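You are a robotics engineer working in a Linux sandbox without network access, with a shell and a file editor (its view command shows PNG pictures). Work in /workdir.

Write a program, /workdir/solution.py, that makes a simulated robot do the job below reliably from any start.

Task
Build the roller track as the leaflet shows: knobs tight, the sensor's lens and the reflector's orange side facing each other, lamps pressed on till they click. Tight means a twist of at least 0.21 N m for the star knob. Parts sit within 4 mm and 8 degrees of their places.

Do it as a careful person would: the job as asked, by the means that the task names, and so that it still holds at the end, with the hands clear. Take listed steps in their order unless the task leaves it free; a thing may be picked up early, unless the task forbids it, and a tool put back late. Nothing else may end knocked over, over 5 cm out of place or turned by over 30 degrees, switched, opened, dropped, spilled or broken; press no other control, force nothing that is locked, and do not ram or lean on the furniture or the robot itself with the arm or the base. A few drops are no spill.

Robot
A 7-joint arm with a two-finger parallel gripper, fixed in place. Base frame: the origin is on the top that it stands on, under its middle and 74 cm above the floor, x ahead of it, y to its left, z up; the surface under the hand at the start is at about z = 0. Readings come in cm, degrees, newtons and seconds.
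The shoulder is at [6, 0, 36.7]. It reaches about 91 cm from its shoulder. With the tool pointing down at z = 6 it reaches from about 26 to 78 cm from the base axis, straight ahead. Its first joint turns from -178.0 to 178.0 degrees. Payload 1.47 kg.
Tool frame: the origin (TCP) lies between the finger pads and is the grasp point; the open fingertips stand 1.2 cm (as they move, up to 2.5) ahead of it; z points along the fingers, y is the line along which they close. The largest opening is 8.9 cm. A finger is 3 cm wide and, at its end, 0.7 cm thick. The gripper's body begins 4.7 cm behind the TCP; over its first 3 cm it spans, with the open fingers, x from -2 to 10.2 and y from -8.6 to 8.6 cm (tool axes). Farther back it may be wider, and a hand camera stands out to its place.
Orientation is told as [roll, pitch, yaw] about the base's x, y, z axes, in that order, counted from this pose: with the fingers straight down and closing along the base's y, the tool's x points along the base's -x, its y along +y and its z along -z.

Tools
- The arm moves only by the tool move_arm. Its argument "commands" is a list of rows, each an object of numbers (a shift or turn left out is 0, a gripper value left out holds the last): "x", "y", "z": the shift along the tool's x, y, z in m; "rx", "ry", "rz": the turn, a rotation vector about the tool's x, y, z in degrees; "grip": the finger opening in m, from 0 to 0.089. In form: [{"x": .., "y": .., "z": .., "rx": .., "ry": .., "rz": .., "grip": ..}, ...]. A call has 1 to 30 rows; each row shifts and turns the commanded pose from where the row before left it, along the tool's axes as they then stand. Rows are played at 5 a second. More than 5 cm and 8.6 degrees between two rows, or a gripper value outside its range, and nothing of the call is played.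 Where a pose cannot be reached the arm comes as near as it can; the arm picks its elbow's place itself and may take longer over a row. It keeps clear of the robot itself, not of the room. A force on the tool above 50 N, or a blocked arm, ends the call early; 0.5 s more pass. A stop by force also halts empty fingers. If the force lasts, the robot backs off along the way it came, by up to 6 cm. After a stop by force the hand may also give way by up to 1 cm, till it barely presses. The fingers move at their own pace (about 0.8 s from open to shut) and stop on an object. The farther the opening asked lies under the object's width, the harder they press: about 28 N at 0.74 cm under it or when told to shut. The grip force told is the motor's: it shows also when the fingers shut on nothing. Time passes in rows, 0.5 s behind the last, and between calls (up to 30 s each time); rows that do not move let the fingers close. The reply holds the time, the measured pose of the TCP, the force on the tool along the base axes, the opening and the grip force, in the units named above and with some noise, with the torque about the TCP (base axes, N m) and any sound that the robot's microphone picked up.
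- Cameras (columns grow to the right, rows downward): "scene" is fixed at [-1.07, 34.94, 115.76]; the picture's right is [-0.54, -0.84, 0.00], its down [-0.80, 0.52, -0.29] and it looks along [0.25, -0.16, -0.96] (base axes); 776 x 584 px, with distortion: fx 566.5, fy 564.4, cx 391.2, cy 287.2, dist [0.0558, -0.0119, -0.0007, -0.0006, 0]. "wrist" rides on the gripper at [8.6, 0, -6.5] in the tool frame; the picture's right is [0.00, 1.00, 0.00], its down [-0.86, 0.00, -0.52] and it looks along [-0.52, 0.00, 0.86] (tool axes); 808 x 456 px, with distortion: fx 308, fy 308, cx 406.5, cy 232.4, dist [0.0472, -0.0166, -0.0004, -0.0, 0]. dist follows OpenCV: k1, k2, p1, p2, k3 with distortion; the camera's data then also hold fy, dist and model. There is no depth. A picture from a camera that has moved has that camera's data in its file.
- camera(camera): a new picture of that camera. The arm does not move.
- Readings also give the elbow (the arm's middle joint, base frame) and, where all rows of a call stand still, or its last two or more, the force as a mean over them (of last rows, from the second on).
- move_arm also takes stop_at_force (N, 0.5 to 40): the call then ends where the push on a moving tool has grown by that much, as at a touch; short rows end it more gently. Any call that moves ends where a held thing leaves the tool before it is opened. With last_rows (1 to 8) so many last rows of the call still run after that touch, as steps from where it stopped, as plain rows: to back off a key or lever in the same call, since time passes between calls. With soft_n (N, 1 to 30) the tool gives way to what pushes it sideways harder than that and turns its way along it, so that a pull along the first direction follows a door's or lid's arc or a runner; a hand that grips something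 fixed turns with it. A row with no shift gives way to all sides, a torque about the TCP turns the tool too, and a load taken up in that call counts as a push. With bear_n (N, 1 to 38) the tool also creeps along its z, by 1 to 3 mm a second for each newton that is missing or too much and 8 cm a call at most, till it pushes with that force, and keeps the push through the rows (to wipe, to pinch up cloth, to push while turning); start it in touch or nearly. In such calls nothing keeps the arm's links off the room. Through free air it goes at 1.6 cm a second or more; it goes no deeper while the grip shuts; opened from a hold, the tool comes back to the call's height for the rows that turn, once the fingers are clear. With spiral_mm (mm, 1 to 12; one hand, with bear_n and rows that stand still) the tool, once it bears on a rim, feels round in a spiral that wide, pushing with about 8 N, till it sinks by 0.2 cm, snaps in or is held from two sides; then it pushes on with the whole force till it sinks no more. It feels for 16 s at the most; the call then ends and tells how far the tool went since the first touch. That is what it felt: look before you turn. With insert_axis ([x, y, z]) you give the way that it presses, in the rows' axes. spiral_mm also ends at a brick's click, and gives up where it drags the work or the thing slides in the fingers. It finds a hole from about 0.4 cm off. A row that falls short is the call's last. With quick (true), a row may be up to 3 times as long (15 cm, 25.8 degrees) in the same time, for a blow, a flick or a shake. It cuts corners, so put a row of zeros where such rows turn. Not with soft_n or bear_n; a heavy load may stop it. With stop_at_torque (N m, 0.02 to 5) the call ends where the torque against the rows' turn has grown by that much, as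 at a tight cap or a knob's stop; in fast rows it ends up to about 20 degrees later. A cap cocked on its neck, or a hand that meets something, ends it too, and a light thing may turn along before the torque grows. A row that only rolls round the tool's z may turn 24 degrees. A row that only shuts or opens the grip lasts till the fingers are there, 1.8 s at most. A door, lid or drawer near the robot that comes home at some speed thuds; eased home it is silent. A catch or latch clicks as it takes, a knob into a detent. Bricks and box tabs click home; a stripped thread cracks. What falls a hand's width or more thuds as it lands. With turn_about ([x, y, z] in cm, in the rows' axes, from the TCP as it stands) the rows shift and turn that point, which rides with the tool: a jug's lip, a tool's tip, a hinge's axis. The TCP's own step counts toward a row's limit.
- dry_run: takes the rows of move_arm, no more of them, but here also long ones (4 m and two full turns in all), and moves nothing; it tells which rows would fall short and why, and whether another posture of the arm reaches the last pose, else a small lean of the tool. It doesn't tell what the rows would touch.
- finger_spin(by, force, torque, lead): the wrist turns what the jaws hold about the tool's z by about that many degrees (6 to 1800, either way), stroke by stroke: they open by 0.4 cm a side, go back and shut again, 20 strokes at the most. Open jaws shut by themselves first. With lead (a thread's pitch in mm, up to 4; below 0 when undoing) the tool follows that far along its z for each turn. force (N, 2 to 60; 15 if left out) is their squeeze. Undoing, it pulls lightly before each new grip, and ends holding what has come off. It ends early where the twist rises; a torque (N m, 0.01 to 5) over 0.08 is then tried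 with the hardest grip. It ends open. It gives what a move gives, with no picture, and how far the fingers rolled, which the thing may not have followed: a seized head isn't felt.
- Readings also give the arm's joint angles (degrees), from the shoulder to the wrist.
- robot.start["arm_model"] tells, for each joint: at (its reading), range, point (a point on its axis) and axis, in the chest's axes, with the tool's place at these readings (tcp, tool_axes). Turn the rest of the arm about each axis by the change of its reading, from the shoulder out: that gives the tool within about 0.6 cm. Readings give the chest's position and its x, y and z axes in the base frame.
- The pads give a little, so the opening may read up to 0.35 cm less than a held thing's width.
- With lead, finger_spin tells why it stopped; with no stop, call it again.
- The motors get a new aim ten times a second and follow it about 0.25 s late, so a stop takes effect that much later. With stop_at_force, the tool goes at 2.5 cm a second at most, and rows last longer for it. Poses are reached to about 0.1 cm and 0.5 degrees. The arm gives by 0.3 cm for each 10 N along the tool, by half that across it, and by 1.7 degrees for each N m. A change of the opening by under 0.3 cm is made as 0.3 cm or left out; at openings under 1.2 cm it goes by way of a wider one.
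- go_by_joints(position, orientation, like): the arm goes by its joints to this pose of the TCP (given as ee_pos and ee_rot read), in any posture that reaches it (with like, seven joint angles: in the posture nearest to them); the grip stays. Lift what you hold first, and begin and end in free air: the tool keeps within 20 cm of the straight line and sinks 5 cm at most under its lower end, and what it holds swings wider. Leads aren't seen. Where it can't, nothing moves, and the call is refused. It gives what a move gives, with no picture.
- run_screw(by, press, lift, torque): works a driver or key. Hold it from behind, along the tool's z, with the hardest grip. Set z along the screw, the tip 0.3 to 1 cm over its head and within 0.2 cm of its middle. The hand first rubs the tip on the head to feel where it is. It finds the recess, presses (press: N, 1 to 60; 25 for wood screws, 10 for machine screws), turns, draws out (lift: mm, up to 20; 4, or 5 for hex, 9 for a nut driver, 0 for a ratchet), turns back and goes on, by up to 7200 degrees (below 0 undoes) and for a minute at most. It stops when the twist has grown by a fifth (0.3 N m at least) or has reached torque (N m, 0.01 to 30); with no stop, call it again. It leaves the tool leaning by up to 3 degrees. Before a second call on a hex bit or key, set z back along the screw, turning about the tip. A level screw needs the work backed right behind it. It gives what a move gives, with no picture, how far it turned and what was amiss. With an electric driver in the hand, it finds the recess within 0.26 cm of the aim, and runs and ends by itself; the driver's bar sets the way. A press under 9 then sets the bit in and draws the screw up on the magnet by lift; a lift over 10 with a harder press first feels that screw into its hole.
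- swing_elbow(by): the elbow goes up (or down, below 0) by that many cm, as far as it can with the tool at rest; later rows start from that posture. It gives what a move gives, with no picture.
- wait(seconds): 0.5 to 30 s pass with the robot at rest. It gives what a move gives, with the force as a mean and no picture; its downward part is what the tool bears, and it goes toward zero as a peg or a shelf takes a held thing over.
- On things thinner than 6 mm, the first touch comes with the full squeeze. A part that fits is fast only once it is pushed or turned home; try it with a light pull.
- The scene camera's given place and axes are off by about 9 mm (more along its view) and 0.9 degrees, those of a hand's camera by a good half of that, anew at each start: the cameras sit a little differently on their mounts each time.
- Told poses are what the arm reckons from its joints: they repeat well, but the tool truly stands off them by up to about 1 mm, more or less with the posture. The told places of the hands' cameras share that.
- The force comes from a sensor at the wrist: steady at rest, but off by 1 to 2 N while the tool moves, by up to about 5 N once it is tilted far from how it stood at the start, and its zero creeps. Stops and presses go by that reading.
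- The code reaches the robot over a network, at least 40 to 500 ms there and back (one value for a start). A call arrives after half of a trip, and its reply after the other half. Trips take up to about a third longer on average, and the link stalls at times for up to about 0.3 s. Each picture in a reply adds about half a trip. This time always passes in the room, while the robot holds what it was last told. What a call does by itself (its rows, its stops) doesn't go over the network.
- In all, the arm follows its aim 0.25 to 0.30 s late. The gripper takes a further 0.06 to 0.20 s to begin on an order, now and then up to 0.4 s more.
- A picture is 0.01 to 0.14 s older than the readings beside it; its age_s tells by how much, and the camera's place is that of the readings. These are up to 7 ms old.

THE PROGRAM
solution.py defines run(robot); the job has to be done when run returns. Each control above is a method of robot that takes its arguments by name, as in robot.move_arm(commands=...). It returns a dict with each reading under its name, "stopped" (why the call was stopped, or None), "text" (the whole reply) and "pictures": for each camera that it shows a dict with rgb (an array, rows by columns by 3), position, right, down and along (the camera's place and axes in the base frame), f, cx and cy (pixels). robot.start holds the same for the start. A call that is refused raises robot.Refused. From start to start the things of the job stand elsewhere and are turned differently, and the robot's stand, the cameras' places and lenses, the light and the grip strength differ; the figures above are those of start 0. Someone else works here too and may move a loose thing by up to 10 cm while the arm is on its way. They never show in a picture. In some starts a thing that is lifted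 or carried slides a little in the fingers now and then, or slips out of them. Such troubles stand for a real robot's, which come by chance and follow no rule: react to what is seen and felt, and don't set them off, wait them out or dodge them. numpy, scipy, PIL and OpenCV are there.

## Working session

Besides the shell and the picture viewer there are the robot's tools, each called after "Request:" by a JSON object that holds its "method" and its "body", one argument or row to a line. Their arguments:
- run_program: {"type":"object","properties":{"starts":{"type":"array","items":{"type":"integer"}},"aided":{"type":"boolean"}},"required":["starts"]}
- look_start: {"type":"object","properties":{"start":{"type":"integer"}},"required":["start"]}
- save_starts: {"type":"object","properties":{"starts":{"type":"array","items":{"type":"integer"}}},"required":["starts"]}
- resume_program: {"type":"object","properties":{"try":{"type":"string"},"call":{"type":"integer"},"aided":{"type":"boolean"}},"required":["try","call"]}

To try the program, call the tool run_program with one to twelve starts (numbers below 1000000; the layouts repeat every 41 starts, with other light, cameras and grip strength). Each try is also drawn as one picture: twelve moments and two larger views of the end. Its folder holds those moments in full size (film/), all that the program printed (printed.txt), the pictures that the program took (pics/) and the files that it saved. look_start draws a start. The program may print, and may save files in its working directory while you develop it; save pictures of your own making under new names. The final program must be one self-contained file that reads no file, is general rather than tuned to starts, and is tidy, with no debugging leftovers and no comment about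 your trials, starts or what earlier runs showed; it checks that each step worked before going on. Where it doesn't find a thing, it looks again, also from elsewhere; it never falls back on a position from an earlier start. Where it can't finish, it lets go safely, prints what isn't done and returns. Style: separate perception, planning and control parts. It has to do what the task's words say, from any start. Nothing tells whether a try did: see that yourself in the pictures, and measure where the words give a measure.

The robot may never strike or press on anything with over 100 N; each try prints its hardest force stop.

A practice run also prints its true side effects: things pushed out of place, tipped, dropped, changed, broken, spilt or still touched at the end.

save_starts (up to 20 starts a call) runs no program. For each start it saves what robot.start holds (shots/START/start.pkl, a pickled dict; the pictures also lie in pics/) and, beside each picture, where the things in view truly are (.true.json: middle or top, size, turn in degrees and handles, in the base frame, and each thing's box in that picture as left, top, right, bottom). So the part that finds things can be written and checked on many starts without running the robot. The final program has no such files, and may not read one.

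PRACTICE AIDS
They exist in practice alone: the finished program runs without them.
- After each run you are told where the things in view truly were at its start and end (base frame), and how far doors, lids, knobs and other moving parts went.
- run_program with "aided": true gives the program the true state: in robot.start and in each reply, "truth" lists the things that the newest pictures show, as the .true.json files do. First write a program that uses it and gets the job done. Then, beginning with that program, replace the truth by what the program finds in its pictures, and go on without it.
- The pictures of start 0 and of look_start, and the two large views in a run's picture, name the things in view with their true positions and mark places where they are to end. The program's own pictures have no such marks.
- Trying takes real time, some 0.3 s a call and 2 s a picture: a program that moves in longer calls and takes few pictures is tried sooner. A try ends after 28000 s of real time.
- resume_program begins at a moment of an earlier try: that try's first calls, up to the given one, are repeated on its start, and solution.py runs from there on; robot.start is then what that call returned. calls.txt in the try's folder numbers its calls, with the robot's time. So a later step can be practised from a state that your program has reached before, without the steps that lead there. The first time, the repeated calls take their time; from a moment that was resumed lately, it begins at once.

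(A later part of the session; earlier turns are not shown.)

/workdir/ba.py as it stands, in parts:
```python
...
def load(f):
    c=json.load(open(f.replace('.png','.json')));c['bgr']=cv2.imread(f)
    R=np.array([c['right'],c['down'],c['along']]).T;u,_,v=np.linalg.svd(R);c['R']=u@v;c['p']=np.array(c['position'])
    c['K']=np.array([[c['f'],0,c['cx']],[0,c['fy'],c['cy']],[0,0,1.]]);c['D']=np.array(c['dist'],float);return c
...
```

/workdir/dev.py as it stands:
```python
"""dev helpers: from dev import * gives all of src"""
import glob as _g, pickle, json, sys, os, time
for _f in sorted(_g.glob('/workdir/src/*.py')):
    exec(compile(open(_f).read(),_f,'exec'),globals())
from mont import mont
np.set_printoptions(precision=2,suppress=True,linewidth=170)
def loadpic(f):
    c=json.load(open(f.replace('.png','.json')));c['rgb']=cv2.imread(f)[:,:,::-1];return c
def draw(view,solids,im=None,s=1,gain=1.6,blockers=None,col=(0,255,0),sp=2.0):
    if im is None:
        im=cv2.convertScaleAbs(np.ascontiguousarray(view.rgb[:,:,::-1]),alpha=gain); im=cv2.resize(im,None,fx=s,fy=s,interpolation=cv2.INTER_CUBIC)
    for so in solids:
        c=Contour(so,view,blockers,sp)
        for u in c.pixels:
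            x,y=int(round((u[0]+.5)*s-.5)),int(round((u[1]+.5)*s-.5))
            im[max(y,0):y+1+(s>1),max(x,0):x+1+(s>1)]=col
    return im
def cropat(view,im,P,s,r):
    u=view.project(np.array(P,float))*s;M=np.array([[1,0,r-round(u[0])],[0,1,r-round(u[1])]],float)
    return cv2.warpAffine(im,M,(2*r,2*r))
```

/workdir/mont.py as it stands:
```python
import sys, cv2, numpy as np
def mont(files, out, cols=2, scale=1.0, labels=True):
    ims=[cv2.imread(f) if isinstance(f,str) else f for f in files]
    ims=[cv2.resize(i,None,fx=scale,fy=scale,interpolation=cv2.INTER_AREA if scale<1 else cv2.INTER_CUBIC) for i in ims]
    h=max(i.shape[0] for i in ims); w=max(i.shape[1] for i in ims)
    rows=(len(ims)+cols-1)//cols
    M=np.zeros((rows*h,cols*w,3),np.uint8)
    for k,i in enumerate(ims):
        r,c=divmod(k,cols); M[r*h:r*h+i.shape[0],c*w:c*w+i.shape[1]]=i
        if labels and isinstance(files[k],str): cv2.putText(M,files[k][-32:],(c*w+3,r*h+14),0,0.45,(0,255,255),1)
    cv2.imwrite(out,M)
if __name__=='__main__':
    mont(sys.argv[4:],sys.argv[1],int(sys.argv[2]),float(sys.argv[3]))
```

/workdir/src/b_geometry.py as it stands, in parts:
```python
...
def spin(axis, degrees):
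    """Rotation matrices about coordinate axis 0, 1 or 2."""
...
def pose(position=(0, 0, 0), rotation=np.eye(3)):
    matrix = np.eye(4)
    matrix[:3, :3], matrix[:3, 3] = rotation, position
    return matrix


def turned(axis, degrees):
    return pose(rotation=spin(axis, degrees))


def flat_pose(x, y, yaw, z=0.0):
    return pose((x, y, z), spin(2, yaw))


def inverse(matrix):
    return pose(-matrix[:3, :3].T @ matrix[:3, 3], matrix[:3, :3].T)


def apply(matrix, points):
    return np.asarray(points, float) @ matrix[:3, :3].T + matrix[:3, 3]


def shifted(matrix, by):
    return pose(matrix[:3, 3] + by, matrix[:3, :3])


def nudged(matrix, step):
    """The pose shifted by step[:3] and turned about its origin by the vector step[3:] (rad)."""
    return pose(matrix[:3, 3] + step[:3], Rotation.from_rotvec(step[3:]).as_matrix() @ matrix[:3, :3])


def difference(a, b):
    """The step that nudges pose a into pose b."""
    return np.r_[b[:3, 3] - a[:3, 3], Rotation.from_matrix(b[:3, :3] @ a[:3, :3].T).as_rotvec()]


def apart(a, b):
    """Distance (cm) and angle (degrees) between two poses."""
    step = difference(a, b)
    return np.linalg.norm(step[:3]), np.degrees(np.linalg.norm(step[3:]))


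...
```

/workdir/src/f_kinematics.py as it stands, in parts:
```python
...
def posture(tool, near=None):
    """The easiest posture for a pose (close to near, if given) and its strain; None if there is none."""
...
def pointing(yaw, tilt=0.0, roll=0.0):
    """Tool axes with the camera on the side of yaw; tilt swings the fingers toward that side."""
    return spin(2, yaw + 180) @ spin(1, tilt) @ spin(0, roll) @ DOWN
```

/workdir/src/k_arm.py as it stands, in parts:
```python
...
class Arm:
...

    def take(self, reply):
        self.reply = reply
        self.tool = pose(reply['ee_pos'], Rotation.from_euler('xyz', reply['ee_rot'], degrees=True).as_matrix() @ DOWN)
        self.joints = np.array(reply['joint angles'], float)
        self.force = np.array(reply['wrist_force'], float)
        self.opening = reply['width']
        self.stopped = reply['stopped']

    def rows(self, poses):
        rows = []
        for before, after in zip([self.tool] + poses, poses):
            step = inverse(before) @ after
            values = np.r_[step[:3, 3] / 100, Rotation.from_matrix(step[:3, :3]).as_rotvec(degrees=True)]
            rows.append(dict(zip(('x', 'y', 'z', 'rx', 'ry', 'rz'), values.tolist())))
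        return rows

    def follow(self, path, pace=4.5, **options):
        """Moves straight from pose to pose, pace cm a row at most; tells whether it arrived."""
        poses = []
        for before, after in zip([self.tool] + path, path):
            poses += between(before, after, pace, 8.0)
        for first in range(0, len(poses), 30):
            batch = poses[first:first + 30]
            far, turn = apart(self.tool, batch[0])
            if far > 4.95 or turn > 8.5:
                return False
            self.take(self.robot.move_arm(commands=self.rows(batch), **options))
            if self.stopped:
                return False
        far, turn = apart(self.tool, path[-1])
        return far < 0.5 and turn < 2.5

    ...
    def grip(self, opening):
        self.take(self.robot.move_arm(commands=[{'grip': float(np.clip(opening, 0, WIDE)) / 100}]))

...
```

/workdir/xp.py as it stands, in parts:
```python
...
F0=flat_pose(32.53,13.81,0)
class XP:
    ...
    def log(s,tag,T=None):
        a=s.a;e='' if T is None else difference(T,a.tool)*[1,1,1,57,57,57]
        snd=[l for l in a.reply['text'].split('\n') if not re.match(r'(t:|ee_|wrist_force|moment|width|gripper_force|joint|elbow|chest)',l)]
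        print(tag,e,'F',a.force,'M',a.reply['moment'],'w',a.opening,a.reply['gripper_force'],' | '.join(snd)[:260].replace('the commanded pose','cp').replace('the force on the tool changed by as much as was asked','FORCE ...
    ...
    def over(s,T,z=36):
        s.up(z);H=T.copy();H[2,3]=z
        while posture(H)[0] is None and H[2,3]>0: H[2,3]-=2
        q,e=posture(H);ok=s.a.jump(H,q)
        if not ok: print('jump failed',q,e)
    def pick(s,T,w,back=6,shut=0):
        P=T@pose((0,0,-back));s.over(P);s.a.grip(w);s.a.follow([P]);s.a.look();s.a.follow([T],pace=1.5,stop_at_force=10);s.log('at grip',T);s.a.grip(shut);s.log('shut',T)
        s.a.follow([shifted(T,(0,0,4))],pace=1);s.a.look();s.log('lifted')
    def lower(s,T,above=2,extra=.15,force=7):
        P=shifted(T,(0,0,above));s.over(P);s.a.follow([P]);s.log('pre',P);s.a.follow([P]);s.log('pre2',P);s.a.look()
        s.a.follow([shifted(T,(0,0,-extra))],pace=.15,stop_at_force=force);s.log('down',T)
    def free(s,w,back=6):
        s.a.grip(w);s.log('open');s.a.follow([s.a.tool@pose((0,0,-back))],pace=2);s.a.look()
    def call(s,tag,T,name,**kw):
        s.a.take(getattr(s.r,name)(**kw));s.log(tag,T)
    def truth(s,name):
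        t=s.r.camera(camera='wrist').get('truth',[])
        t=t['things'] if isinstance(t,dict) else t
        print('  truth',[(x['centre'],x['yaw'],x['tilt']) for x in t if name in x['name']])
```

Request:
{"method": "resume_program", "body": {
  "try": "009_start0",
  "call": 60,
  "aided": true
}}

```text
start 0: the program crashed; ended at 122 s after 20 calls; force stops 0; side effects: none; picture: runs/011_start0/film.png
truly, at the start (base frame, cm): steel roller middle [21.5, 42.9, 1.2], turned 27.0 degrees; steel roller middle [32.1, 51.7, 2.4], turned -5.0 degrees; steel roller middle [40.5, 51.0, 2.4], turned -5.0 degrees; steel roller middle [44.7, 50.6, 2.4], turned -5.0 degrees; steel roller middle [53.0, 49.8, 2.4], turned -5.0 degrees; steel roller middle [57.2, 49.5, 2.4], turned -5.0 degrees; brake roller middle [36.3, 51.3, 2.4], turned -5.0 degrees; brake roller middle [48.8, 50.2, 2.4], turned -5.0 degrees; end stop middle [60.6, 49.2, 4.3], turned -5.0 degrees; guide rail middle [35.5, -11.7, 1.2], turned 0.0 degrees; guide rail middle [34.1, -18.2, 1.2], turned 1.0 degrees; parcel sensor middle [20.2, -33.4, 5.2], turned -61.0 degrees; reflector middle [28.4, -28.3, 5.2], turned 174.0 degrees; star knob middle [38.9, -31.0, 2.7], turned -119.0 degrees; star knob middle [14.6, -25.6, 2.7], turned 64.0 degrees; star knob middle [57.5, -13.9, 1.5], turned -133.0 degrees
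truly, at the end (base frame, cm): steel roller middle [21.5, 42.9, 1.2], turned 27.0 degrees; steel roller middle [32.3, 31.8, 5.3], turned -90.0 degrees; steel roller middle [32.5, 27.3, 5.3], turned -90.0 degrees; steel roller middle [32.7, 22.6, 5.3], turned -90.0 degrees; steel roller middle [53.0, 49.8, 2.4], turned -5.0 degrees; steel roller middle [57.2, 49.5, 2.4], turned -5.0 degrees; brake roller middle [36.3, 51.3, 2.4], turned -5.0 degrees; brake roller middle [48.8, 50.2, 2.4], turned -5.0 degrees; end stop middle [60.6, 49.2, 4.3], turned -5.0 degrees; guide rail middle [35.5, -11.7, 1.2], turned 0.0 degrees; guide rail middle [34.1, -18.2, 1.2], turned 1.0 degrees; parcel sensor middle [20.2, -33.4, 5.2], turned -61.0 degrees; reflector middle [28.4, -28.3, 5.2], turned 174.0 degrees; star knob middle [38.9, -31.0, 2.7], turned -119.0 degrees; star knob middle [14.6, -25.6, 2.7], turned 64.0 degrees; star knob middle [49.0, -2.6, 1.5], turned 2.0 degrees
[ 0.   0.5 -0.1] M [-0.08, 0.01, 0.0] w 3.4 0.1 mean force: [0.04, 0.4, -0.02] t 107.0
(0, 0, 0) [ 0.02  0.01 -0.01  0.    0.1   0.  ] F [-0.3  0.7 -0.1] M [-0.11, -0.04, 0.0] w 3.4 0.2 mean force: [0.06, 0.42, -0.02] t 108.0
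(0.1, 0, 0) [ 0.01 -0.04 -0.01  0.    0.1   0.  ] F [0.1 0.1 0. ] M [-0.03, 0.02, 0.0] w 3.4 0.0  t 108.9
(0.1, 0, 0) [-0.01  0.05 -0.02  0.    0.1   0.  ] F [-0.2  0.1 -0.1] M [-0.02, -0.03, 0.0] w 3.4 0.0  t 109.9
(-0.1, 0, 0) [ 0.04 -0.05 -0.02  0.    0.1   0.  ] F [-0.2  0.3 -0.1] M [-0.05, -0.03, 0.0] w 3.4 0.1  t 110.9
(0, 3, 0) [ 0.03  0.02 -0.01 -0.1   0.1   0.1 ] F [ 0.  -0.2 -0.1] M [0.04, 0.0, 0.0] w 3.4 0.0  t 111.9
wait [ 0.03 -0.01 -0.01  0.    0.1   0.  ] F [ 0.   0.1 -0.1] M [-0.01, 0.0, 0.0] w 3.4 0.1 mean force: [0.01, -0.02, -0.11] t 113.5
(0, 0.05, 0) [-0.03  0.06 -0.02  0.    0.1   0.  ] F [ 0.1  0.1 -0.1] M [-0.01, 0.02, -0.01] w 3.4 0.0  t 114.4
(0, 0, -3) [ 0.02 -0.05  0.    0.    0.2   0.  ] F [ 0.2  0.1 -0.1] M [-0.01, 0.04, 0.01] w 3.4 0.0  t 115.4
wait [ 0.02 -0.06  0.02  0.    0.1   0.  ] F [ 0.1  0.1 -0.1] M [-0.02, 0.02, 0.01] w 3.4 0.0 mean force: [0.06, 0.2, -0.07] t 117.0
(0, 0, -0.1) [ 0.01 -0.06  0.01  0.    0.1   0.  ] F [ 0.   0.3 -0.1] M [-0.03, 0.01, 0.01] w 3.4 0.0  t 118.0
(0, 0, -1) [ 0.   -0.03 -0.04  0.    0.1   0.  ] F [ 0.1  0.2 -0.2] M [-0.03, 0.01, 0.01] w 3.4 0.1  t 119.0
(0, 0, -1) [-0.02 -0.03  0.05  0.    0.1   0.  ] F [0.1 0.3 0.2] M [-0.05, 0.01, 0.01] w 3.4 0.0  t 119.9
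(-3, -3, 5) [-0.04 -0.06 -0.02  0.1  -0.1   0.  ] F [-0.2  0.5 -0.2] M [-0.07, -0.02, 0.01] w 3.4 0.1  t 120.9
Traceback (most recent call last):
  File "solution.py", line 13, in run
    x.pick(pose((60.6,49.2,7.8+0.2),pointing(85)),2.5)
    ~~~~~~^^^^^^^^^^^^^^^^^^^^^^^^^^^^^^^^^^^^^^^^^^^^
  File "/workdir/xp.py", line 19, in pick
    P=T@pose((0,0,-back));s.over(P);s.a.grip(w);s.a.follow([P]);s.a.look();s.a.follow([T],pace=1.5,stop_at_force=10);s.log('at grip',T);s.a.grip(shut);s.log('shut',T)
                          ~~~~~~^^^
  File "/workdir/xp.py", line 16, in over
    q,e=posture(H);ok=s.a.jump(H,q)
                      ~~~~~~~~^^^^^
  File "/workdir/src/k_arm.py", line 58, in jump
    like=joints.tolist()))
         ^^^^^^^^^^^^^
AttributeError: 'NoneType' object has no attribute 'tolist'
```

```bash
cd /workdir; cat runs/011_start0/printed.txt | cut -c1-300 | head -24
```

```text
jump [ 0.    0.01  0.   -0.1   0.2   0.  ] F [ 0.2  0.4 -0.3] M [-0.06, 0.04, 0.01] w 3.4 0.1  t 104.4
(3, 0, 0) [ 0.04 -0.01 -0.02  0.    0.2   0.  ] F [0.3 0.4 0. ] M [-0.06, 0.04, 0.01] w 3.4 0.0  t 105.4
wait [ 0.02  0.01 -0.01  0.    0.1   0.  ] F [ 0.   0.5 -0.1] M [-0.08, 0.01, 0.0] w 3.4 0.1 mean force: [0.04, 0.4, -0.02] t 107.0
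(0, 0, 0) [ 0.02  0.01 -0.01  0.    0.1   0.  ] F [-0.3  0.7 -0.1] M [-0.11, -0.04, 0.0] w 3.4 0.2 mean force: [0.06, 0.42, -0.02] t 108.0
(0.1, 0, 0) [ 0.01 -0.04 -0.01  0.    0.1   0.  ] F [0.1 0.1 0. ] M [-0.03, 0.02, 0.0] w 3.4 0.0  t 108.9
(0.1, 0, 0) [-0.01  0.05 -0.02  0.    0.1   0.  ] F [-0.2  0.1 -0.1] M [-0.02, -0.03, 0.0] w 3.4 0.0  t 109.9
(-0.1, 0, 0) [ 0.04 -0.05 -0.02  0.    0.1   0.  ] F [-0.2  0.3 -0.1] M [-0.05, -0.03, 0.0] w 3.4 0.1  t 110.9
(0, 3, 0) [ 0.03  0.02 -0.01 -0.1   0.1   0.1 ] F [ 0.  -0.2 -0.1] M [0.04, 0.0, 0.0] w 3.4 0.0  t 111.9
wait [ 0.03 -0.01 -0.01  0.    0.1   0.  ] F [ 0.   0.1 -0.1] M [-0.01, 0.0, 0.0] w 3.4 0.1 mean force: [0.01, -0.02, -0.11] t 113.5
(0, 0.05, 0) [-0.03  0.06 -0.02  0.    0.1   0.  ] F [ 0.1  0.1 -0.1] M [-0.01, 0.02, -0.01] w 3.4 0.0  t 114.4
(0, 0, -3) [ 0.02 -0.05  0.    0.    0.2   0.  ] F [ 0.2  0.1 -0.1] M [-0.01, 0.04, 0.01] w 3.4 0.0  t 115.4
wait [ 0.02 -0.06  0.02  0.    0.1   0.  ] F [ 0.1  0.1 -0.1] M [-0.02, 0.02, 0.01] w 3.4 0.0 mean force: [0.06, 0.2, -0.07] t 117.0
(0, 0, -0.1) [ 0.01 -0.06  0.01  0.    0.1   0.  ] F [ 0.   0.3 -0.1] M [-0.03, 0.01, 0.01] w 3.4 0.0  t 118.0
(0, 0, -1) [ 0.   -0.03 -0.04  0.    0.1   0.  ] F [ 0.1  0.2 -0.2] M [-0.03, 0.01, 0.01] w 3.4 0.1  t 119.0
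(0, 0, -1) [-0.02 -0.03  0.05  0.    0.1   0.  ] F [0.1 0.3 0.2] M [-0.05, 0.01, 0.01] w 3.4 0.0  t 119.9
(-3, -3, 5) [-0.04 -0.06 -0.02  0.1  -0.1   0.  ] F [-0.2  0.5 -0.2] M [-0.07, -0.02, 0.01] w 3.4 0.1  t 120.9
Traceback (most recent call last):
  File "solution.py", line 13, in run
    x.pick(pose((60.6,49.2,7.8+0.2),pointing(85)),2.5)
    ~~~~~~^^^^^^^^^^^^^^^^^^^^^^^^^^^^^^^^^^^^^^^^^^^^
```

```bash
cd /workdir; python3 - <<'E'
s=open('src/k_arm.py').read()
s=s.replace("""    def take(self, reply):
        self.reply = reply
""","""    def take(self, reply, aim=None):
        \"\"\"Keeps a reply's readings. Rows count from the commanded pose, which aim keeps track of.\"\"\"
        self.reply = reply
""")
s=s.replace("""        self.stopped = reply['stopped']
""","""        self.stopped = reply['stopped']
        far, turn = (np.inf, np.inf) if aim is None or self.stopped else apart(aim, self.tool)
        self.aim = nudged(aim, 0.2 * difference(aim, self.tool)) if far < 0.3 and turn < 1.2 else self.tool
""")
s=s.replace("zip([self.tool] + poses, poses)","zip([self.aim] + poses, poses)").replace("zip([self.tool] + path, path)","zip([self.aim] + path, path)")
s=s.replace("apart(self.tool, batch[0])","apart(self.aim, batch[0])").replace("commands=self.rows(batch), **options))","commands=self.rows(batch), **options), batch[-1])")
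s=s.replace("like=joints.tolist()))","like=joints.tolist()), tool)").replace("/ 100}]))","/ 100}]), self.aim)")
open('src/k_arm.py','w').write(s)
E
cat > solution.py <<'E'
import sys
sys.path.insert(0,'/workdir')
from xp import *
def run(robot):
    x=XP(robot);a=x.a
    x.pick(pose((60.6,49.2-1,7.8+0.0),pointing(85,30)),2.5)
    T=F0@pose((-1,STOP_SLOT,3+7+.0),pointing(0,30));x.lower(T,above=4)
    if a.tool[2,3]>T[2,3]+.5:
        x.call('spiral',T,'move_arm',commands=[{}]*2,bear_n=6,spiral_mm=5,insert_axis=list(T[2,:3]*-1))
    x.free(2.5);x.truth('stop')
    G=pose((2.1,0,0.7+2.45),pointing(90))
    x.pick(flat_pose(35.5,-11.7-.5,90)@G,2.0)
    T=F0@flat_pose(-10,1.7,0,6)@G;x.lower(T,above=2)
    x.free(2.0);x.truth('rail')
    G=pose((2.1,0,0.7+2.45),pointing(-90))
    x.pick(flat_pose(34.1,-18.2-.5,91)@G,2.0)
    T=F0@flat_pose(10,1.7,180,6)@G;x.lower(T,above=2)
    x.free(2.0);x.truth('rail')
    # knob: lying, head towards heading 47
    K=pose((56.17,-15.33,1.5),spin(2,47)@spin(1,90))
    K=pose((38.9,-31.0,2.7),spin(2,61)@spin(1,90))@pose((0,0,-1.95))
    x.over(pose((30,-31,20),pointing(0,20)));a.follow([pose((32,-31,18),pointing(0,20))]);x.truth('knob')
E
```

```text
(no output)
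```

Request:
{"method": "resume_program", "body": {
  "try": "009_start0",
  "call": 60,
  "aided": true
}}

```text
start 0: the program ran to its end; ended at 198 s after 64 calls; force stops 0; side effects: none; picture: runs/012_start0/film.png
truly, at the start (base frame, cm): steel roller middle [21.5, 42.9, 1.2], turned 27.0 degrees; steel roller middle [32.1, 51.7, 2.4], turned -5.0 degrees; steel roller middle [40.5, 51.0, 2.4], turned -5.0 degrees; steel roller middle [44.7, 50.6, 2.4], turned -5.0 degrees; steel roller middle [53.0, 49.8, 2.4], turned -5.0 degrees; steel roller middle [57.2, 49.5, 2.4], turned -5.0 degrees; brake roller middle [36.3, 51.3, 2.4], turned -5.0 degrees; brake roller middle [48.8, 50.2, 2.4], turned -5.0 degrees; end stop middle [60.6, 49.2, 4.3], turned -5.0 degrees; guide rail middle [35.5, -11.7, 1.2], turned 0.0 degrees; guide rail middle [34.1, -18.2, 1.2], turned 1.0 degrees; parcel sensor middle [20.2, -33.4, 5.2], turned -61.0 degrees; reflector middle [28.4, -28.3, 5.2], turned 174.0 degrees; star knob middle [38.9, -31.0, 2.7], turned -119.0 degrees; star knob middle [14.6, -25.6, 2.7], turned 64.0 degrees; star knob middle [57.5, -13.9, 1.5], turned -133.0 degrees
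truly, at the end (base frame, cm): steel roller middle [21.5, 42.9, 1.2], turned 27.0 degrees; steel roller middle [32.3, 31.8, 5.3], turned -90.0 degrees; steel roller middle [32.5, 27.3, 5.3], turned -90.0 degrees; steel roller middle [32.7, 22.6, 5.3], turned -90.0 degrees; steel roller middle [53.0, 49.8, 2.4], turned -5.0 degrees; steel roller middle [57.2, 49.5, 2.4], turned -5.0 degrees; brake roller middle [36.3, 51.3, 2.4], turned -5.0 degrees; brake roller middle [48.8, 50.2, 2.4], turned -5.0 degrees; end stop middle [31.5, 1.3, 5.1], turned 20.0 degrees; guide rail middle [23.0, 15.7, 8.3], turned -90.0 degrees; guide rail middle [42.1, 15.6, 7.4], turned 90.0 degrees; parcel sensor middle [20.2, -33.4, 5.2], turned -61.0 degrees; reflector middle [28.4, -28.3, 5.2], turned 174.0 degrees; star knob middle [39.1, -31.3, 2.7], turned -53.0 degrees; star knob middle [14.7, -25.6, 2.7], turned -17.0 degrees; star knob middle [57.5, -13.9, 1.5], turned -133.0 degrees
 shoulder); short by 3.6 cm and 0.0 degrees) t 121.4
down [ 0.43 -0.21 14.72  0.17  0.6  -0.  ] F [ 0.5  0.1 -1.3] M [-0.03, 0.08, 0.01] w 0.4 26.3 out of reach, approached as far as the arm can: row 1 (row 1: joint 2, 4 at its end (1 is at the shoulder); short by 3.8 cm and 1.0 degrees) t 123.9
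spiral [ 0.49 -0.2  14.3   0.44  0.99 -0.05] F [ 0.3  0.3 -1.6] M [-0.05, 0.04, -0.01] w 0.4 26.2 mean force: [0.3, 0.22, -1.27] | out of reach, approached as far as the arm can: row 2 (row 2: joint 2, 4 at its end (1 is at the shoulder); short by 0.0 cm and 0.0 degrees) t 136.4
open  F [0.2 0.3 0.2] M [-0.06, 0.05, -0.02] w 2.48 0.1 mean force: [0.24, 0.18, -0.26] | heard: thud t 137.8
  truth [([31.5, 1.3, 5.1], 20.0, 102)]
at grip [ 0.08  0.02 -0.04  0.    0.    0.  ] F [-0.1  0.4 -0.1] M [-0.06, -0.02, 0.0] w 2.01 0.0  t 149.4
shut [ 0.04  0.05 -0.04  0.    0.    0.  ] F [-0.1  0.7  0.1] M [-0.09, -0.19, 0.02] w 0.26 25.0 mean force: [0.09, 0.45, 0.02] t 150.6
lifted  F [ 0.3  0.3 -0.8] M [-0.04, 0.04, -0.01] w 0.26 24.5  t 152.2
pre [ 0.03 -0.05  0.05  0.    0.2  -0.2 ] F [-0.1  0.5 -0.7] M [-0.08, 0.0, -0.01] w 0.26 25.1  t 160.9
pre2 [-0.01 -0.08  0.01  0.1   0.2  -0.1 ] F [ 0.   0.4 -0.2] M [-0.06, 0.01, 0.01] w 0.26 25.1  t 161.7
down [ 0.04  0.04  1.42 -0.4   0.3  -0.1 ] F [-0.2  0.5  0.6] M [-0.09, 0.02, 0.04] w 0.26 25.3 stopped in row 8: FORCE; cp now lies on the row's line, as far along as the tool got t 163.9
open  F [ 0.2  0.2 -0.2] M [-0.03, 0.03, 0.01] w 2.01 0.0 mean force: [0.12, 0.37, 0.23] t 165.1
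  truth [([23.0, 15.7, 8.3], -90.0, 7), ([34.1, -18.2, 1.2], 1.0, 0)]
at grip [-0.01  0.02 -0.01 -0.1   0.1   0.2 ] F [0.1 0.3 0.1] M [-0.04, 0.01, 0.01] w 2.01 0.0  t 176.1
shut [-0.01  0.02 -0.02 -0.1  -0.   -0.3 ] F [0.7 0.3 0. ] M [-0.04, 0.09, 0.0] w 0.26 25.9 mean force: [0.03, 0.22, 0.17] t 177.3
lifted  F [ 0.   0.3 -0.6] M [-0.04, 0.01, 0.0] w 0.26 24.9  t 178.9
pre [-0.02  0.    0.05  0.    0.   -0.1 ] F [ 0.1  0.7 -0.5] M [-0.09, 0.02, 0.01] w 0.26 24.8  t 184.8
pre2 [-0.01 -0.02  0.04  0.    0.   -0.1 ] F [ 0.1  0.5 -0.4] M [-0.08, 0.03, 0.0] w 0.26 24.8  t 185.6
down [ 0.05  0.05  0.16 -0.1  -0.1  -0.1 ] F [-1.1  1.6  4.5] M [-0.17, 0.03, -0.03] w 0.26 25.1  t 189.2
open  F [-0.4  0.4  0. ] M [-0.07, -0.07, 0.0] w 2.01 0.1 mean force: [0.06, 0.38, 0.08] t 190.8
  truth [([23.0, 15.7, 8.3], -90.0, 7), ([42.1, 15.6, 7.4], 90.0, 0)]
  truth [([39.1, -31.3, 2.7], -53.0, 90), ([14.7, -25.6, 2.7], -17.0, 90), ([57.5, -13.9, 1.5], -133.0, 90)]
```

```bash
cd /workdir; cat runs/012_start0/printed.txt | cut -c1-300 | head -14; ls runs/012_start0/pics/*.png | tail -15 | xargs -n1 basename | tr '\n' ' '
```

```text
at grip [0.02 0.05 0.05 0.   0.   0.  ] F [ 0.1  0.  -0.1] M [0.01, 0.0, 0.02] w 2.48 0.1  t 110.7
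shut [0.01 0.04 0.03 0.01 0.09 0.05] F [-0.1  0.5 -0.2] M [-0.02, -0.01, 0.02] w 0.4 25.9 mean force: [0.11, 0.24, -0.07] t 111.9
lifted  F [-0.1  0.4 -2. ] M [-0.01, -0.02, 0.01] w 0.4 26.1  t 113.3
pre [ 0.09 -0.01 11.75  0.    0.    0.  ] F [-0.1  0.5 -1.1] M [-0.08, 0.02, -0.04] w 0.4 26.5 out of reach, approached as far as the arm can: row 3 (row 3: joint 2, 4 at its end (1 is at the shoulder); short by 3.0 cm and 0.0 degrees) t 120.6
pre2 [ 0.16 -0.09 11.51  0.26  0.4  -0.05] F [ 0.2 -0.1 -1.4] M [-0.01, 0.03, 0.02] w 0.4 26.0 out of reach, approached as far as the arm can: row 1 (row 1: joint 2, 4 at its end (1 is at the shoulder); short by 3.6 cm and 0.0 degrees) t 121.4
down [ 0.43 -0.21 14.72  0.17  0.6  -0.  ] F [ 0.5  0.1 -1.3] M [-0.03, 0.08, 0.01] w 0.4 26.3 out of reach, approached as far as the arm can: row 1 (row 1: joint 2, 4 at its end (1 is at the shoulder); short by 3.8 cm and 1.0 degrees) t 123.9
spiral [ 0.49 -0.2  14.3   0.44  0.99 -0.05] F [ 0.3  0.3 -1.6] M [-0.05, 0.04, -0.01] w 0.4 26.2 mean force: [0.3, 0.22, -1.27] | out of reach, approached as far as the arm can: row 2 (row 2: joint 2, 4 at its end (1 is at the shoulder); short by 0.0 cm and 0.0 degrees) t 136.4
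open  F [0.2 0.3 0.2] M [-0.06, 0.05, -0.02] w 2.48 0.1 mean force: [0.24, 0.18, -0.26] | heard: thud t 137.8
  truth [([31.5, 1.3, 5.1], 20.0, 102)]
at grip [ 0.08  0.02 -0.04  0.    0.    0.  ] F [-0.1  0.4 -0.1] M [-0.06, -0.02, 0.0] w 2.01 0.0  t 149.4
shut [ 0.04  0.05 -0.04  0.    0.    0.  ] F [-0.1  0.7  0.1] M [-0.09, -0.19, 0.02] w 0.26 25.0 mean force: [0.09, 0.45, 0.02] t 150.6
lifted  F [ 0.3  0.3 -0.8] M [-0.04, 0.04, -0.01] w 0.26 24.5  t 152.2
pre [ 0.03 -0.05  0.05  0.    0.2  -0.2 ] F [-0.1  0.5 -0.7] M [-0.08, 0.0, -0.01] w 0.26 25.1  t 160.9
pre2 [-0.01 -0.08  0.01  0.1   0.2  -0.1 ] F [ 0.   0.4 -0.2] M [-0.06, 0.01, 0.01] w 0.26 25.1  t 161.7
088_wrist.png 094_wrist.png 101_wrist.png 102_wrist.png 108_wrist.png 113_wrist.png 119_wrist.png 123_wrist.png 124_wrist.png 130_wrist.png 134_wrist.png 140_wrist.png 145_wrist.png 146_wrist.png 150_wrist.png 
```

```bash
cd /workdir; python3 - <<'E'
import cv2,glob
from mont import mont
fs=sorted(glob.glob('runs/009_start0/pics/*wrist.png'))[1:5]+[f'runs/012_start0/pics/{n:03d}_wrist.png' for n in (88,108,113,119,134,140,145,150)]
ims=[]
for f in fs:
    im=cv2.convertScaleAbs(cv2.imread(f),alpha=1.6);cv2.putText(im,f[-13:-10],(5,40),0,1.4,(0,255,255),3);ims.append(im)
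mont(ims,'v/a.png',3,0.66)
E
```

```text
(no output)
```

View /workdir/v/a.png

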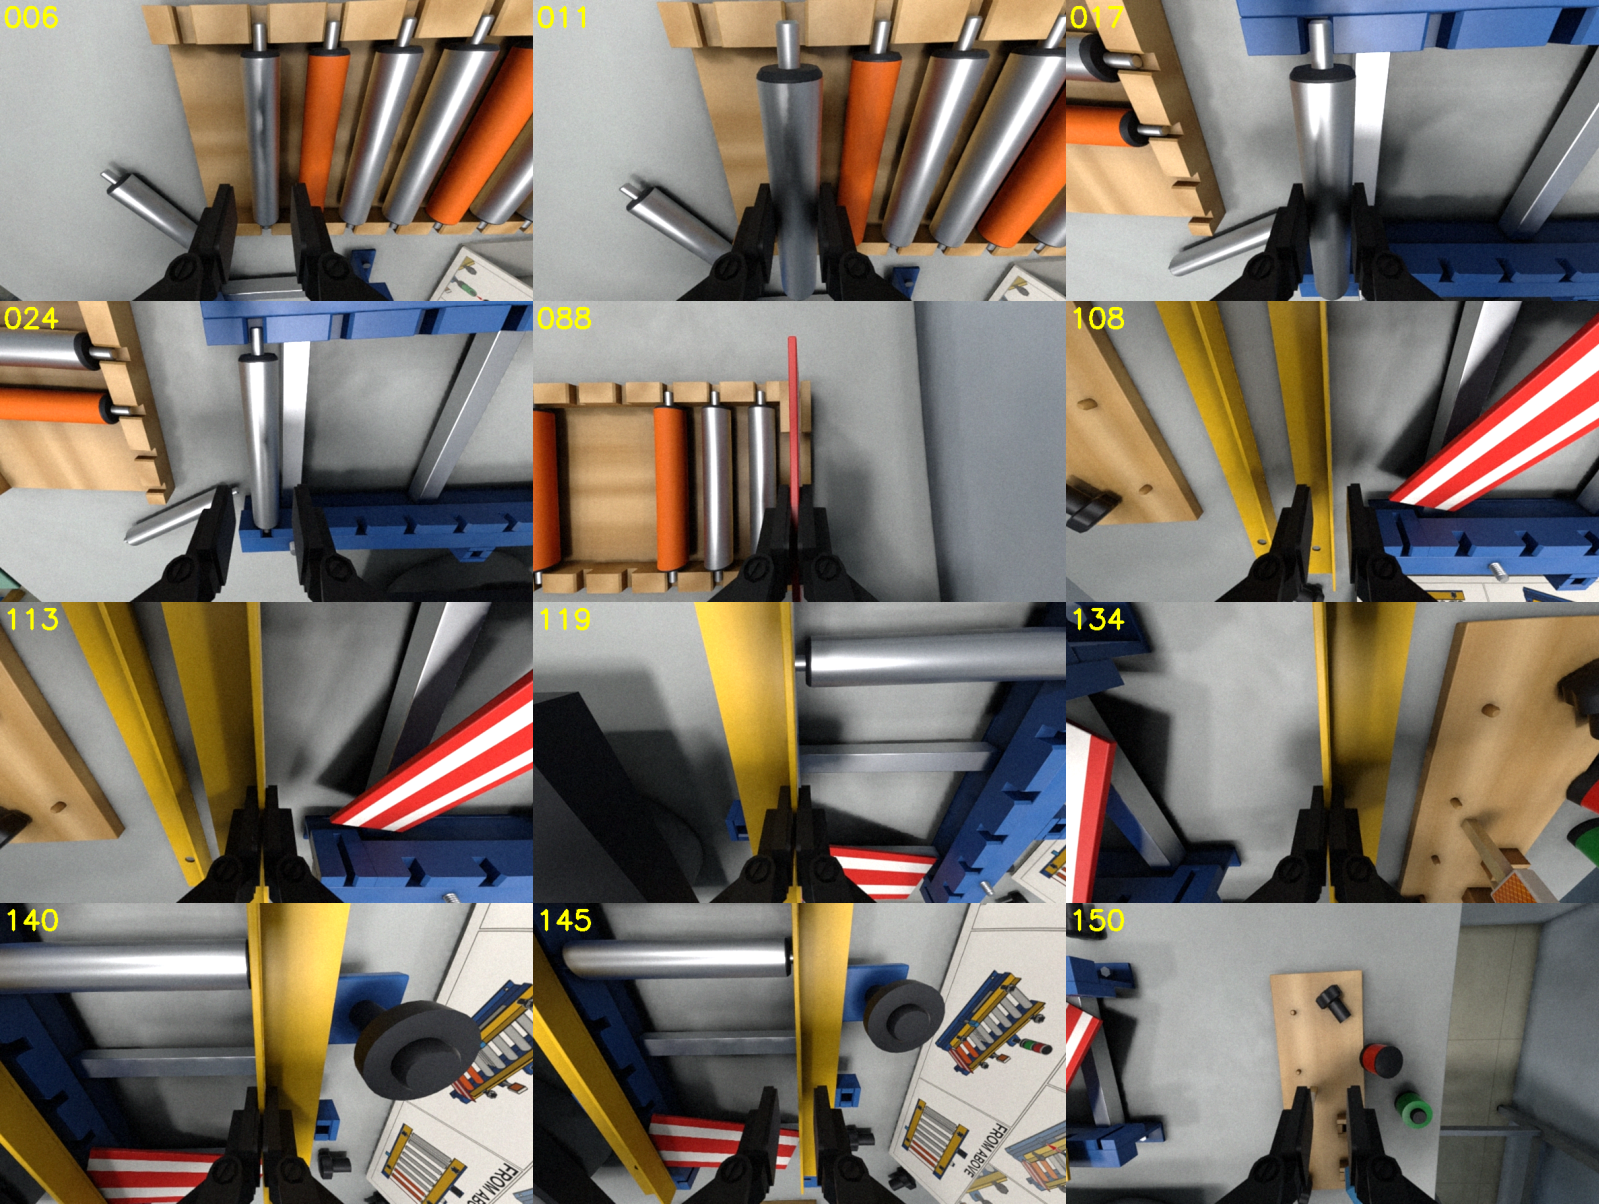

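```bash
cd /workdir; cat > t.py <<'E'
from xp import *
for tilt in (0,-10,-20,-30):
  for yaw in (0,):
    print('sensor',tilt,posture(F0@pose((-12.55,-4,13),pointing(yaw,tilt))))
for y in (15.2,-11.8):
  for x in (-10,10):
    for yaw in (0,90,-90): print('stud',x,y,yaw,posture(F0@pose((x,y,11.5),pointing(yaw,0))))
for p in ((18,2,11.5),(18,-8,11.5),(20,0,11.5),(22,-3,11.5),(16,5,13)):
    print(p,posture(pose(p,pointing(0,0))),posture(pose(p,pointing(0,-10)))[1])
print(posture(pose((50,-30,3),pointing(-30,50))),posture(F0@pose((10,-11.8,11.5),pointing(0,-40))),posture(F0@pose((10,-11.8,11.5),pointing(-90,-40))))
E
python3 t.py; python3 - <<'E'
import pickle,json,numpy as np
for s in range(30):
    t=json.load(open(f'/workdir/shots/{s}/pics/000_wrist.true.json'))['things']+json.load(open(f'/workdir/shots/{s}/pics/000_scene.true.json'))['things']
    l=[x for x in t if x['name'] not in('steel roller','brake roller','end stop','guide rail','star knob','parcel sensor','reflector')]
    print(s,{x['name']:(x['centre'],x['yaw'],x['size']) for x in l})
E
```

```text
sensor 0 (array([ 118.21,  -12.83,  -71.34,  161.46,  150.86,  -25.6 , -106.  ]), np.float64(2.898303148806573))
sensor -10 (array([  97.06,   23.98,  -82.65,  156.91, -136.21,  -39.31,  154.  ]), np.float64(3.3652793328230493))
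sensor -20 (array([ 21.3 , -19.02,   6.03, 172.97,  15.35,  45.07,  14.  ]), np.float64(1.4700186799831425))
sensor -30 (array([ 27.9 ,  -8.63,  -5.42, 165.21,  13.14,  52.11,  12.  ]), np.float64(0.4434119186181283))
stud -10 15.2 0 (array([ 63.42,   2.96,  -3.  , 156.97,   0.45,  20.07,  60.  ]), np.float64(0.005868483173043073))
stud -10 15.2 90 (array([ 63.42,   2.96,  -3.  , 156.97,   0.45,  20.07, -30.  ]), np.float64(0.005868483173043043))
stud -10 15.2 -90 (array([ 63.42,   2.96,  -3.  , 156.97,   0.45,  20.07, 150.  ]), np.float64(0.005868483173042989))
stud 10 15.2 0 (array([ 39.35,  21.05,  -0.86, 129.42,   0.63,  29.53,  38.  ]), np.float64(0.0002784336797203826))
stud 10 15.2 90 (array([ 39.35,  21.05,  -0.86, 129.42,   0.63,  29.53, -52.  ]), np.float64(0.0002784336797203887))
stud 10 15.2 -90 (array([ 39.35,  21.05,  -0.86, 129.42,   0.63,  29.53, 128.  ]), np.float64(0.000278433679720379))
stud -10 -11.8 0 (array([ 102.21,  -12.79,  -81.48,  163.34,  144.86,  -22.36, -126.  ]), np.float64(3.079102953012577))
stud -10 -11.8 90 (array([102.21, -12.79, -81.48, 163.34, 144.86, -22.36, 144.  ]), np.float64(3.079102953012578))
stud -10 -11.8 -90 (array([102.21, -12.79, -81.48, 163.34, 144.86, -22.36, -36.  ]), np.float64(3.079102953012577))
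stud 10 -11.8 0 (array([ -0.39,   7.49,   3.34, 150.62,  -1.17,  21.91,   4.  ]), np.float64(0.0017888402015702896))
stud 10 -11.8 90 (array([ -0.39,   7.49,   3.34, 150.62,  -1.17,  21.91, -86.  ]), np.float64(0.0017888402015702604))
stud 10 -11.8 -90 (array([ -0.39,   7.49,   3.34, 150.62,  -1.17,  21.91,  94.  ]), np.float64(0.0017888402015703135))
(18, 2, 11.5) (array([  71.34,  -12.69,  -46.71,  171.12,  151.9 ,  -19.85, -128.  ]), np.float64(3.472377371945791)) 3.229952043316458
(18, -8, 11.5) (array([-111.53,  -11.2 ,   64.21,  166.9 , -150.15,  -20.57,  104.  ]), np.float64(3.1283191705434885)) 3.1179344097975665
(20, 0, 11.5) (array([  74.4 ,  -11.27,  -60.62,  167.65,  150.71,  -20.36, -138.  ]), np.float64(3.165350316501824)) 2.9806837990624997
(22, -3, 11.5) (array([-103.3 ,  -12.11,   79.15,  163.81, -146.44,  -21.88,  124.  ]), np.float64(3.076845253812726)) 2.7243803409135148
(16, 5, 13) (array([  79.89,  -19.27,  -36.88,  172.99,  152.3 ,  -25.21, -110.  ]), np.float64(3.764639056453513)) 3.5159645882554176
(array([-37.93,  57.32,   0.58, 132.07,  -6.41, -59.27,  -2.  ]), np.float64(0.004071248112924742)) (array([  0.78,  32.75,   1.59, 111.4 ,   0.72,  75.83,   2.  ]), np.float64(0.00154442238446673)) (array([-19.21,  16.87,   4.25, 140.43,  52.93,  49.18,  30.  ]), np.float64(0.23623491312224693))
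0 {}
1 {}
2 {}
3 {}
4 {}
5 {}
6 {}
7 {}
8 {}
9 {}
10 {}
11 {}
12 {}
13 {}
14 {}
15 {}
16 {}
17 {'signal lamp': ([47.3, -45.6, 2.1], 23.0, [3.8, 3.8, 4.1])}
18 {'signal lamp': ([51.2, -43.2, 2.0], -57.0, [3.8, 3.8, 4.0])}
19 {}
20 {'signal lamp': ([45.5, -50.1, 2.1], 66.0, [3.8, 3.8, 4.1])}
21 {}
22 {}
23 {}
24 {}
25 {'signal lamp': ([52.9, -28.4, 2.1], 139.0, [3.8, 3.8, 4.1])}
26 {}
27 {}
28 {}
29 {}
```

```bash
cd /workdir; cat > solution.py <<'E'
import sys
sys.path.insert(0,'/workdir')
from xp import *
def run(robot):
    x=XP(robot);a=x.a
    def K(c,h): return pose(c,spin(2,h)@spin(1,90))@pose((0,0,-1.95))
    head=lambda P: apply(P,(0,0,3.25))
    P=K((57.5,-13.9,1.5),47)
    T=pose(head(P)+(0,0,1.6),pointing(47+180));x.pick(T,4.2);G=inverse(P)@T
    P=K((52,-30,1.5),150);x.lower(P@G);x.free(4.5);x.truth('knob')
    R=pointing(-30,50);T=pose(head(P)-R@(-.7,0,1.6),R);x.pick(T,4.2);G=inverse(P)@T
    S=F0@pose((10,-11.8,6.5))
    S=min((S@turned(2,k) for k in range(0,360,2)),key=lambda S:apart(pose(rotation=(S@G)[:3,:3]),pose(rotation=pointing(90,-40)))[1])
    x.lower(S@G,above=2,extra=0);x.truth('knob')
    x.call('spiral',S@G,'move_arm',commands=[{}]*2,bear_n=5,spiral_mm=3,insert_axis=list((S@G)[2,:3]*-1));x.truth('knob')
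    x.free(4.5);x.truth('knob')
    T=F0@pose((10,-11.8,6.5+2.7+2.3),pointing(0));x.over(T);a.grip(5);a.follow([shifted(T,(0,0,6))]);x.truth('knob');a.follow([T],pace=1,stop_at_force=8);x.log('at',T)
    for k in range(3):
        x.call('spin',T,'finger_spin',by=720,force=20,torque=0.3,lead=1.0);x.truth('knob')
    x.free(5)
E
tail -2 runs/012_start0/calls.txt
```

```text
123 198.0 s move_arm
124 198.1 s camera
```

Request:
{"method": "resume_program", "body": {
  "try": "012_start0",
  "call": 124,
  "aided": true
}}

```text
start 0: the program ran to its end; ended at 295 s after 57 calls; force stops 0; side effects: none; picture: runs/013_start0/film.png
truly, at the start (base frame, cm): steel roller middle [21.5, 42.9, 1.2], turned 27.0 degrees; steel roller middle [32.1, 51.7, 2.4], turned -5.0 degrees; steel roller middle [40.5, 51.0, 2.4], turned -5.0 degrees; steel roller middle [44.7, 50.6, 2.4], turned -5.0 degrees; steel roller middle [53.0, 49.8, 2.4], turned -5.0 degrees; steel roller middle [57.2, 49.5, 2.4], turned -5.0 degrees; brake roller middle [36.3, 51.3, 2.4], turned -5.0 degrees; brake roller middle [48.8, 50.2, 2.4], turned -5.0 degrees; end stop middle [60.6, 49.2, 4.3], turned -5.0 degrees; guide rail middle [35.5, -11.7, 1.2], turned 0.0 degrees; guide rail middle [34.1, -18.2, 1.2], turned 1.0 degrees; parcel sensor middle [20.2, -33.4, 5.2], turned -61.0 degrees; reflector middle [28.4, -28.3, 5.2], turned 174.0 degrees; star knob middle [38.9, -31.0, 2.7], turned -119.0 degrees; star knob middle [14.6, -25.6, 2.7], turned 64.0 degrees; star knob middle [57.5, -13.9, 1.5], turned -133.0 degrees
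truly, at the end (base frame, cm): steel roller middle [21.5, 42.9, 1.2], turned 27.0 degrees; steel roller middle [32.3, 31.8, 5.3], turned -90.0 degrees; steel roller middle [32.5, 27.3, 5.3], turned -90.0 degrees; steel roller middle [32.7, 22.6, 5.3], turned -90.0 degrees; steel roller middle [53.0, 49.8, 2.4], turned -5.0 degrees; steel roller middle [57.2, 49.5, 2.4], turned -5.0 degrees; brake roller middle [36.3, 51.3, 2.4], turned -5.0 degrees; brake roller middle [48.8, 50.2, 2.4], turned -5.0 degrees; end stop middle [31.5, 1.3, 5.1], turned 20.0 degrees; guide rail middle [23.0, 15.7, 8.3], turned -90.0 degrees; guide rail middle [41.4, 15.6, 8.1], turned 89.0 degrees; parcel sensor middle [20.2, -33.4, 5.2], turned -61.0 degrees; reflector middle [28.4, -28.3, 5.2], turned 174.0 degrees; star knob middle [39.1, -31.3, 2.7], turned -53.0 degrees; star knob middle [14.7, -25.6, 2.7], turned -17.0 degrees; star knob middle [40.8, 3.4, 8.4], turned 164.0 degrees
0. ] M [-0.05, 0.05, -0.04] w 2.9 27.7 mean force: [0.15, 0.21, 0.03] t 240.9
lifted  F [ 0.   0.1 -0.3] M [-0.03, 0.02, -0.02] w 2.9 27.8  t 242.3
pre [ 0.07 -0.    0.03  0.1   0.08  0.04] F [-0.2  0.1 -0.4] M [-0.03, -0.02, 0.0] w 2.9 28.6  t 250.9
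pre2 [ 0.08 -0.04  0.02  0.1   0.08  0.04] F [-0.2  0.4 -0.4] M [-0.08, -0.02, 0.01] w 2.9 27.9  t 251.7
down [ 0.04 -0.02  0.71  0.1   0.08  0.04] F [-0.1  0.7  0.9] M [0.0, -0.03, 0.0] w 2.9 27.8 stopped in row 12: FORCE; cp now lies on the row's line, as far along as the tool got t 254.7
  truth [([39.1, -31.3, 2.7], -53.0, 90), ([14.7, -25.6, 2.7], -17.0, 90), ([42.6, 2.0, 9.3], 105.0, 0)]
spiral [-0.36 -0.33  0.71 -0.99 -0.15  0.03] F [3.  0.4 2.2] M [-0.08, -0.09, 0.0] w 2.9 28.0 mean force: [0.34, 0.69, 4.44] | the tool went since the first touch: [-0.39, -0.32, -0.01] t 272.0
  truth [([39.1, -31.3, 2.7], -53.0, 90), ([14.7, -25.6, 2.7], -17.0, 90), ([42.2, 1.7, 9.2], 105.0, 1)]
open  F [-0.2  0.   0.5] M [-0.02, 0.04, -0.02] w 4.52 0.1 mean force: [0.85, 0.23, 0.85] t 273.3
  truth [([39.1, -31.3, 2.7], -53.0, 90), ([14.7, -25.6, 2.7], -17.0, 90), ([41.0, 3.7, 8.5], 161.0, 84)]
  truth [([39.1, -31.3, 2.7], -53.0, 90), ([14.7, -25.6, 2.7], -17.0, 90), ([41.0, 3.7, 8.5], 161.0, 84)]
at [ 0.08 -0.06  0.9   0.1   0.2   0.1 ] F [0.5 0.4 0. ] M [-0.06, 0.08, 0.0] w 5.05 0.1 stopped in row 6: FORCE; cp now lies on the row's line, as far along as the tool got t 284.7
spin [-0.01 -0.03  1.    0.1  -0.1   0.2 ] F [ 0.1  0.3 -0.3] M [-0.04, 0.01, 0.0] w 0.0 22.7 mean force: [0.16, 0.32, -0.16] | fingers rolled: 0.0 | strokes: 0 | stopped: the jaws are shut, and hold nothing t 287.4
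  truth [([39.1, -31.3, 2.7], -53.0, 90), ([14.7, -25.6, 2.7], -17.0, 90), ([40.8, 3.2, 8.3], 155.0, 69)]
spin [-0.01 -0.03  1.    0.1  -0.1   0.2 ] F [ 0.2  0.4 -0.1] M [-0.05, 0.04, 0.01] w 0.0 23.7 mean force: [0.15, 0.28, -0.2] | fingers rolled: 0.0 | strokes: 0 | stopped: the jaws are shut, and hold nothing t 289.5
  truth [([39.1, -31.3, 2.7], -53.0, 90), ([14.7, -25.6, 2.7], -17.0, 90), ([40.8, 3.2, 8.3], 155.0, 69)]
spin [-0.01 -0.03  1.    0.1  -0.1   0.2 ] F [ 0.4  0.  -0.2] M [0.0, 0.05, 0.0] w 0.0 23.2 mean force: [0.14, 0.26, -0.2] | fingers rolled: 0.0 | strokes: 0 | stopped: the jaws are shut, and hold nothing t 291.7
  truth [([39.1, -31.3, 2.7], -53.0, 90), ([14.7, -25.6, 2.7], -17.0, 90), ([40.8, 3.2, 8.3], 155.0, 69)]
open  F [ 0.1  0.3 -0.3] M [-0.04, 0.02, 0.01] w 5.02 0.1 mean force: [0.12, 0.29, -0.16] t 293.6
```

```bash
cd /workdir; cat runs/013_start0/printed.txt | cut -c1-400 | head -22; ls runs/013_start0/pics/*.png | tail -18 | xargs -n1 basename | tr '\n' ' '
```

```text
at grip [-0.02 -0.01  0.02  0.07 -0.07  0.1 ] F [0.3 0.3 0.3] M [-0.04, 0.04, 0.0] w 4.19 0.1  t 210.0
shut [-0.03  0.01 -0.01  0.07 -0.07  0.1 ] F [0.2 0.3 0.4] M [-0.03, 0.02, 0.01] w 3.04 27.8 mean force: [0.24, 0.41, 0.24] t 211.2
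lifted  F [ 0.4  0.4 -0.5] M [-0.06, 0.06, 0.0] w 3.04 27.8  t 212.6
pre [ 0.03 -0.03  0.05  0.14  0.04 -0.2 ] F [-0.1  0.3  0. ] M [-0.05, -0.01, -0.01] w 3.04 27.8  t 221.5
pre2 [ 0.04 -0.03  0.06  0.14  0.04 -0.2 ] F [-0.1  0.3 -0.3] M [-0.05, -0.01, 0.0] w 3.04 27.6  t 222.2
down [ 0.03 -0.04  0.02  0.14  0.04 -0.2 ] F [0.3 0.3 0.1] M [-0.04, 0.05, 0.0] w 3.04 28.1  t 225.9
open  F [0.2 0.3 0. ] M [-0.04, 0.04, 0.0] w 4.49 0.1 mean force: [0.26, 0.32, 0.04] t 227.1
  truth [([39.1, -31.3, 2.7], -53.0, 90), ([52.2, -29.7, 1.5], 60.0, 90), ([49.0, -2.6, 1.5], 2.0, 90)]
at grip [ 0.01 -0.03 -0.01  0.22 -0.01 -0.17] F [0.3 0.2 0.1] M [-0.04, 0.07, -0.04] w 4.16 0.0  t 239.1
shut [ 0.02 -0.04  0.02  0.17 -0.1  -0.07] F [0.4 0.1 0. ] M [-0.05, 0.05, -0.04] w 2.9 27.7 mean force: [0.15, 0.21, 0.03] t 240.9
lifted  F [ 0.   0.1 -0.3] M [-0.03, 0.02, -0.02] w 2.9 27.8  t 242.3
pre [ 0.07 -0.    0.03  0.1   0.08  0.04] F [-0.2  0.1 -0.4] M [-0.03, -0.02, 0.0] w 2.9 28.6  t 250.9
pre2 [ 0.08 -0.04  0.02  0.1   0.08  0.04] F [-0.2  0.4 -0.4] M [-0.08, -0.02, 0.01] w 2.9 27.9  t 251.7
down [ 0.04 -0.02  0.71  0.1   0.08  0.04] F [-0.1  0.7  0.9] M [0.0, -0.03, 0.0] w 2.9 27.8 stopped in row 12: FORCE; cp now lies on the row's line, as far along as the tool got t 254.7
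  truth [([39.1, -31.3, 2.7], -53.0, 90), ([14.7, -25.6, 2.7], -17.0, 90), ([42.6, 2.0, 9.3], 105.0, 0)]
spiral [-0.36 -0.33  0.71 -0.99 -0.15  0.03] F [3.  0.4 2.2] M [-0.08, -0.09, 0.0] w 2.9 28.0 mean force: [0.34, 0.69, 4.44] | the tool went since the first touch: [-0.39, -0.32, -0.01] t 272.0
  truth [([39.1, -31.3, 2.7], -53.0, 90), ([14.7, -25.6, 2.7], -17.0, 90), ([42.2, 1.7, 9.2], 105.0, 1)]
open  F [-0.2  0.   0.5] M [-0.02, 0.04, -0.02] w 4.52 0.1 mean force: [0.85, 0.23, 0.85] t 273.3
  truth [([39.1, -31.3, 2.7], -53.0, 90), ([14.7, -25.6, 2.7], -17.0, 90), ([41.0, 3.7, 8.5], 161.0, 84)]
  truth [([39.1, -31.3, 2.7], -53.0, 90), ([14.7, -25.6, 2.7], -17.0, 90), ([41.0, 3.7, 8.5], 161.0, 84)]
at [ 0.08 -0.06  0.9   0.1   0.2   0.1 ] F [0.5 0.4 0. ] M [-0.06, 0.08, 0.0] w 5.05 0.1 stopped in row 6: FORCE; cp now lies on the row's line, as far along as the tool got t 284.7
spin [-0.01 -0.03  1.    0.1  -0.1   0.2 ] F [ 0.1  0.3 -0.3] M [-0.04, 0.01, 0.0] w 0.0 22.7 mean force: [0.16, 0.32, -0.16] | fingers rolled: 0.0 | strokes: 0 | stopped: the jaws are shut, and hold nothing t 287.4
152_wrist.png 158_wrist.png 162_wrist.png 168_wrist.png 173_wrist.png 174_wrist.png 179_wrist.png 184_wrist.png 189_wrist.png 192_wrist.png 195_wrist.png 198_wrist.png 199_wrist.png 204_wrist.png 208_wrist.png 210_wrist.png 212_wrist.png 215_wrist.png 
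```

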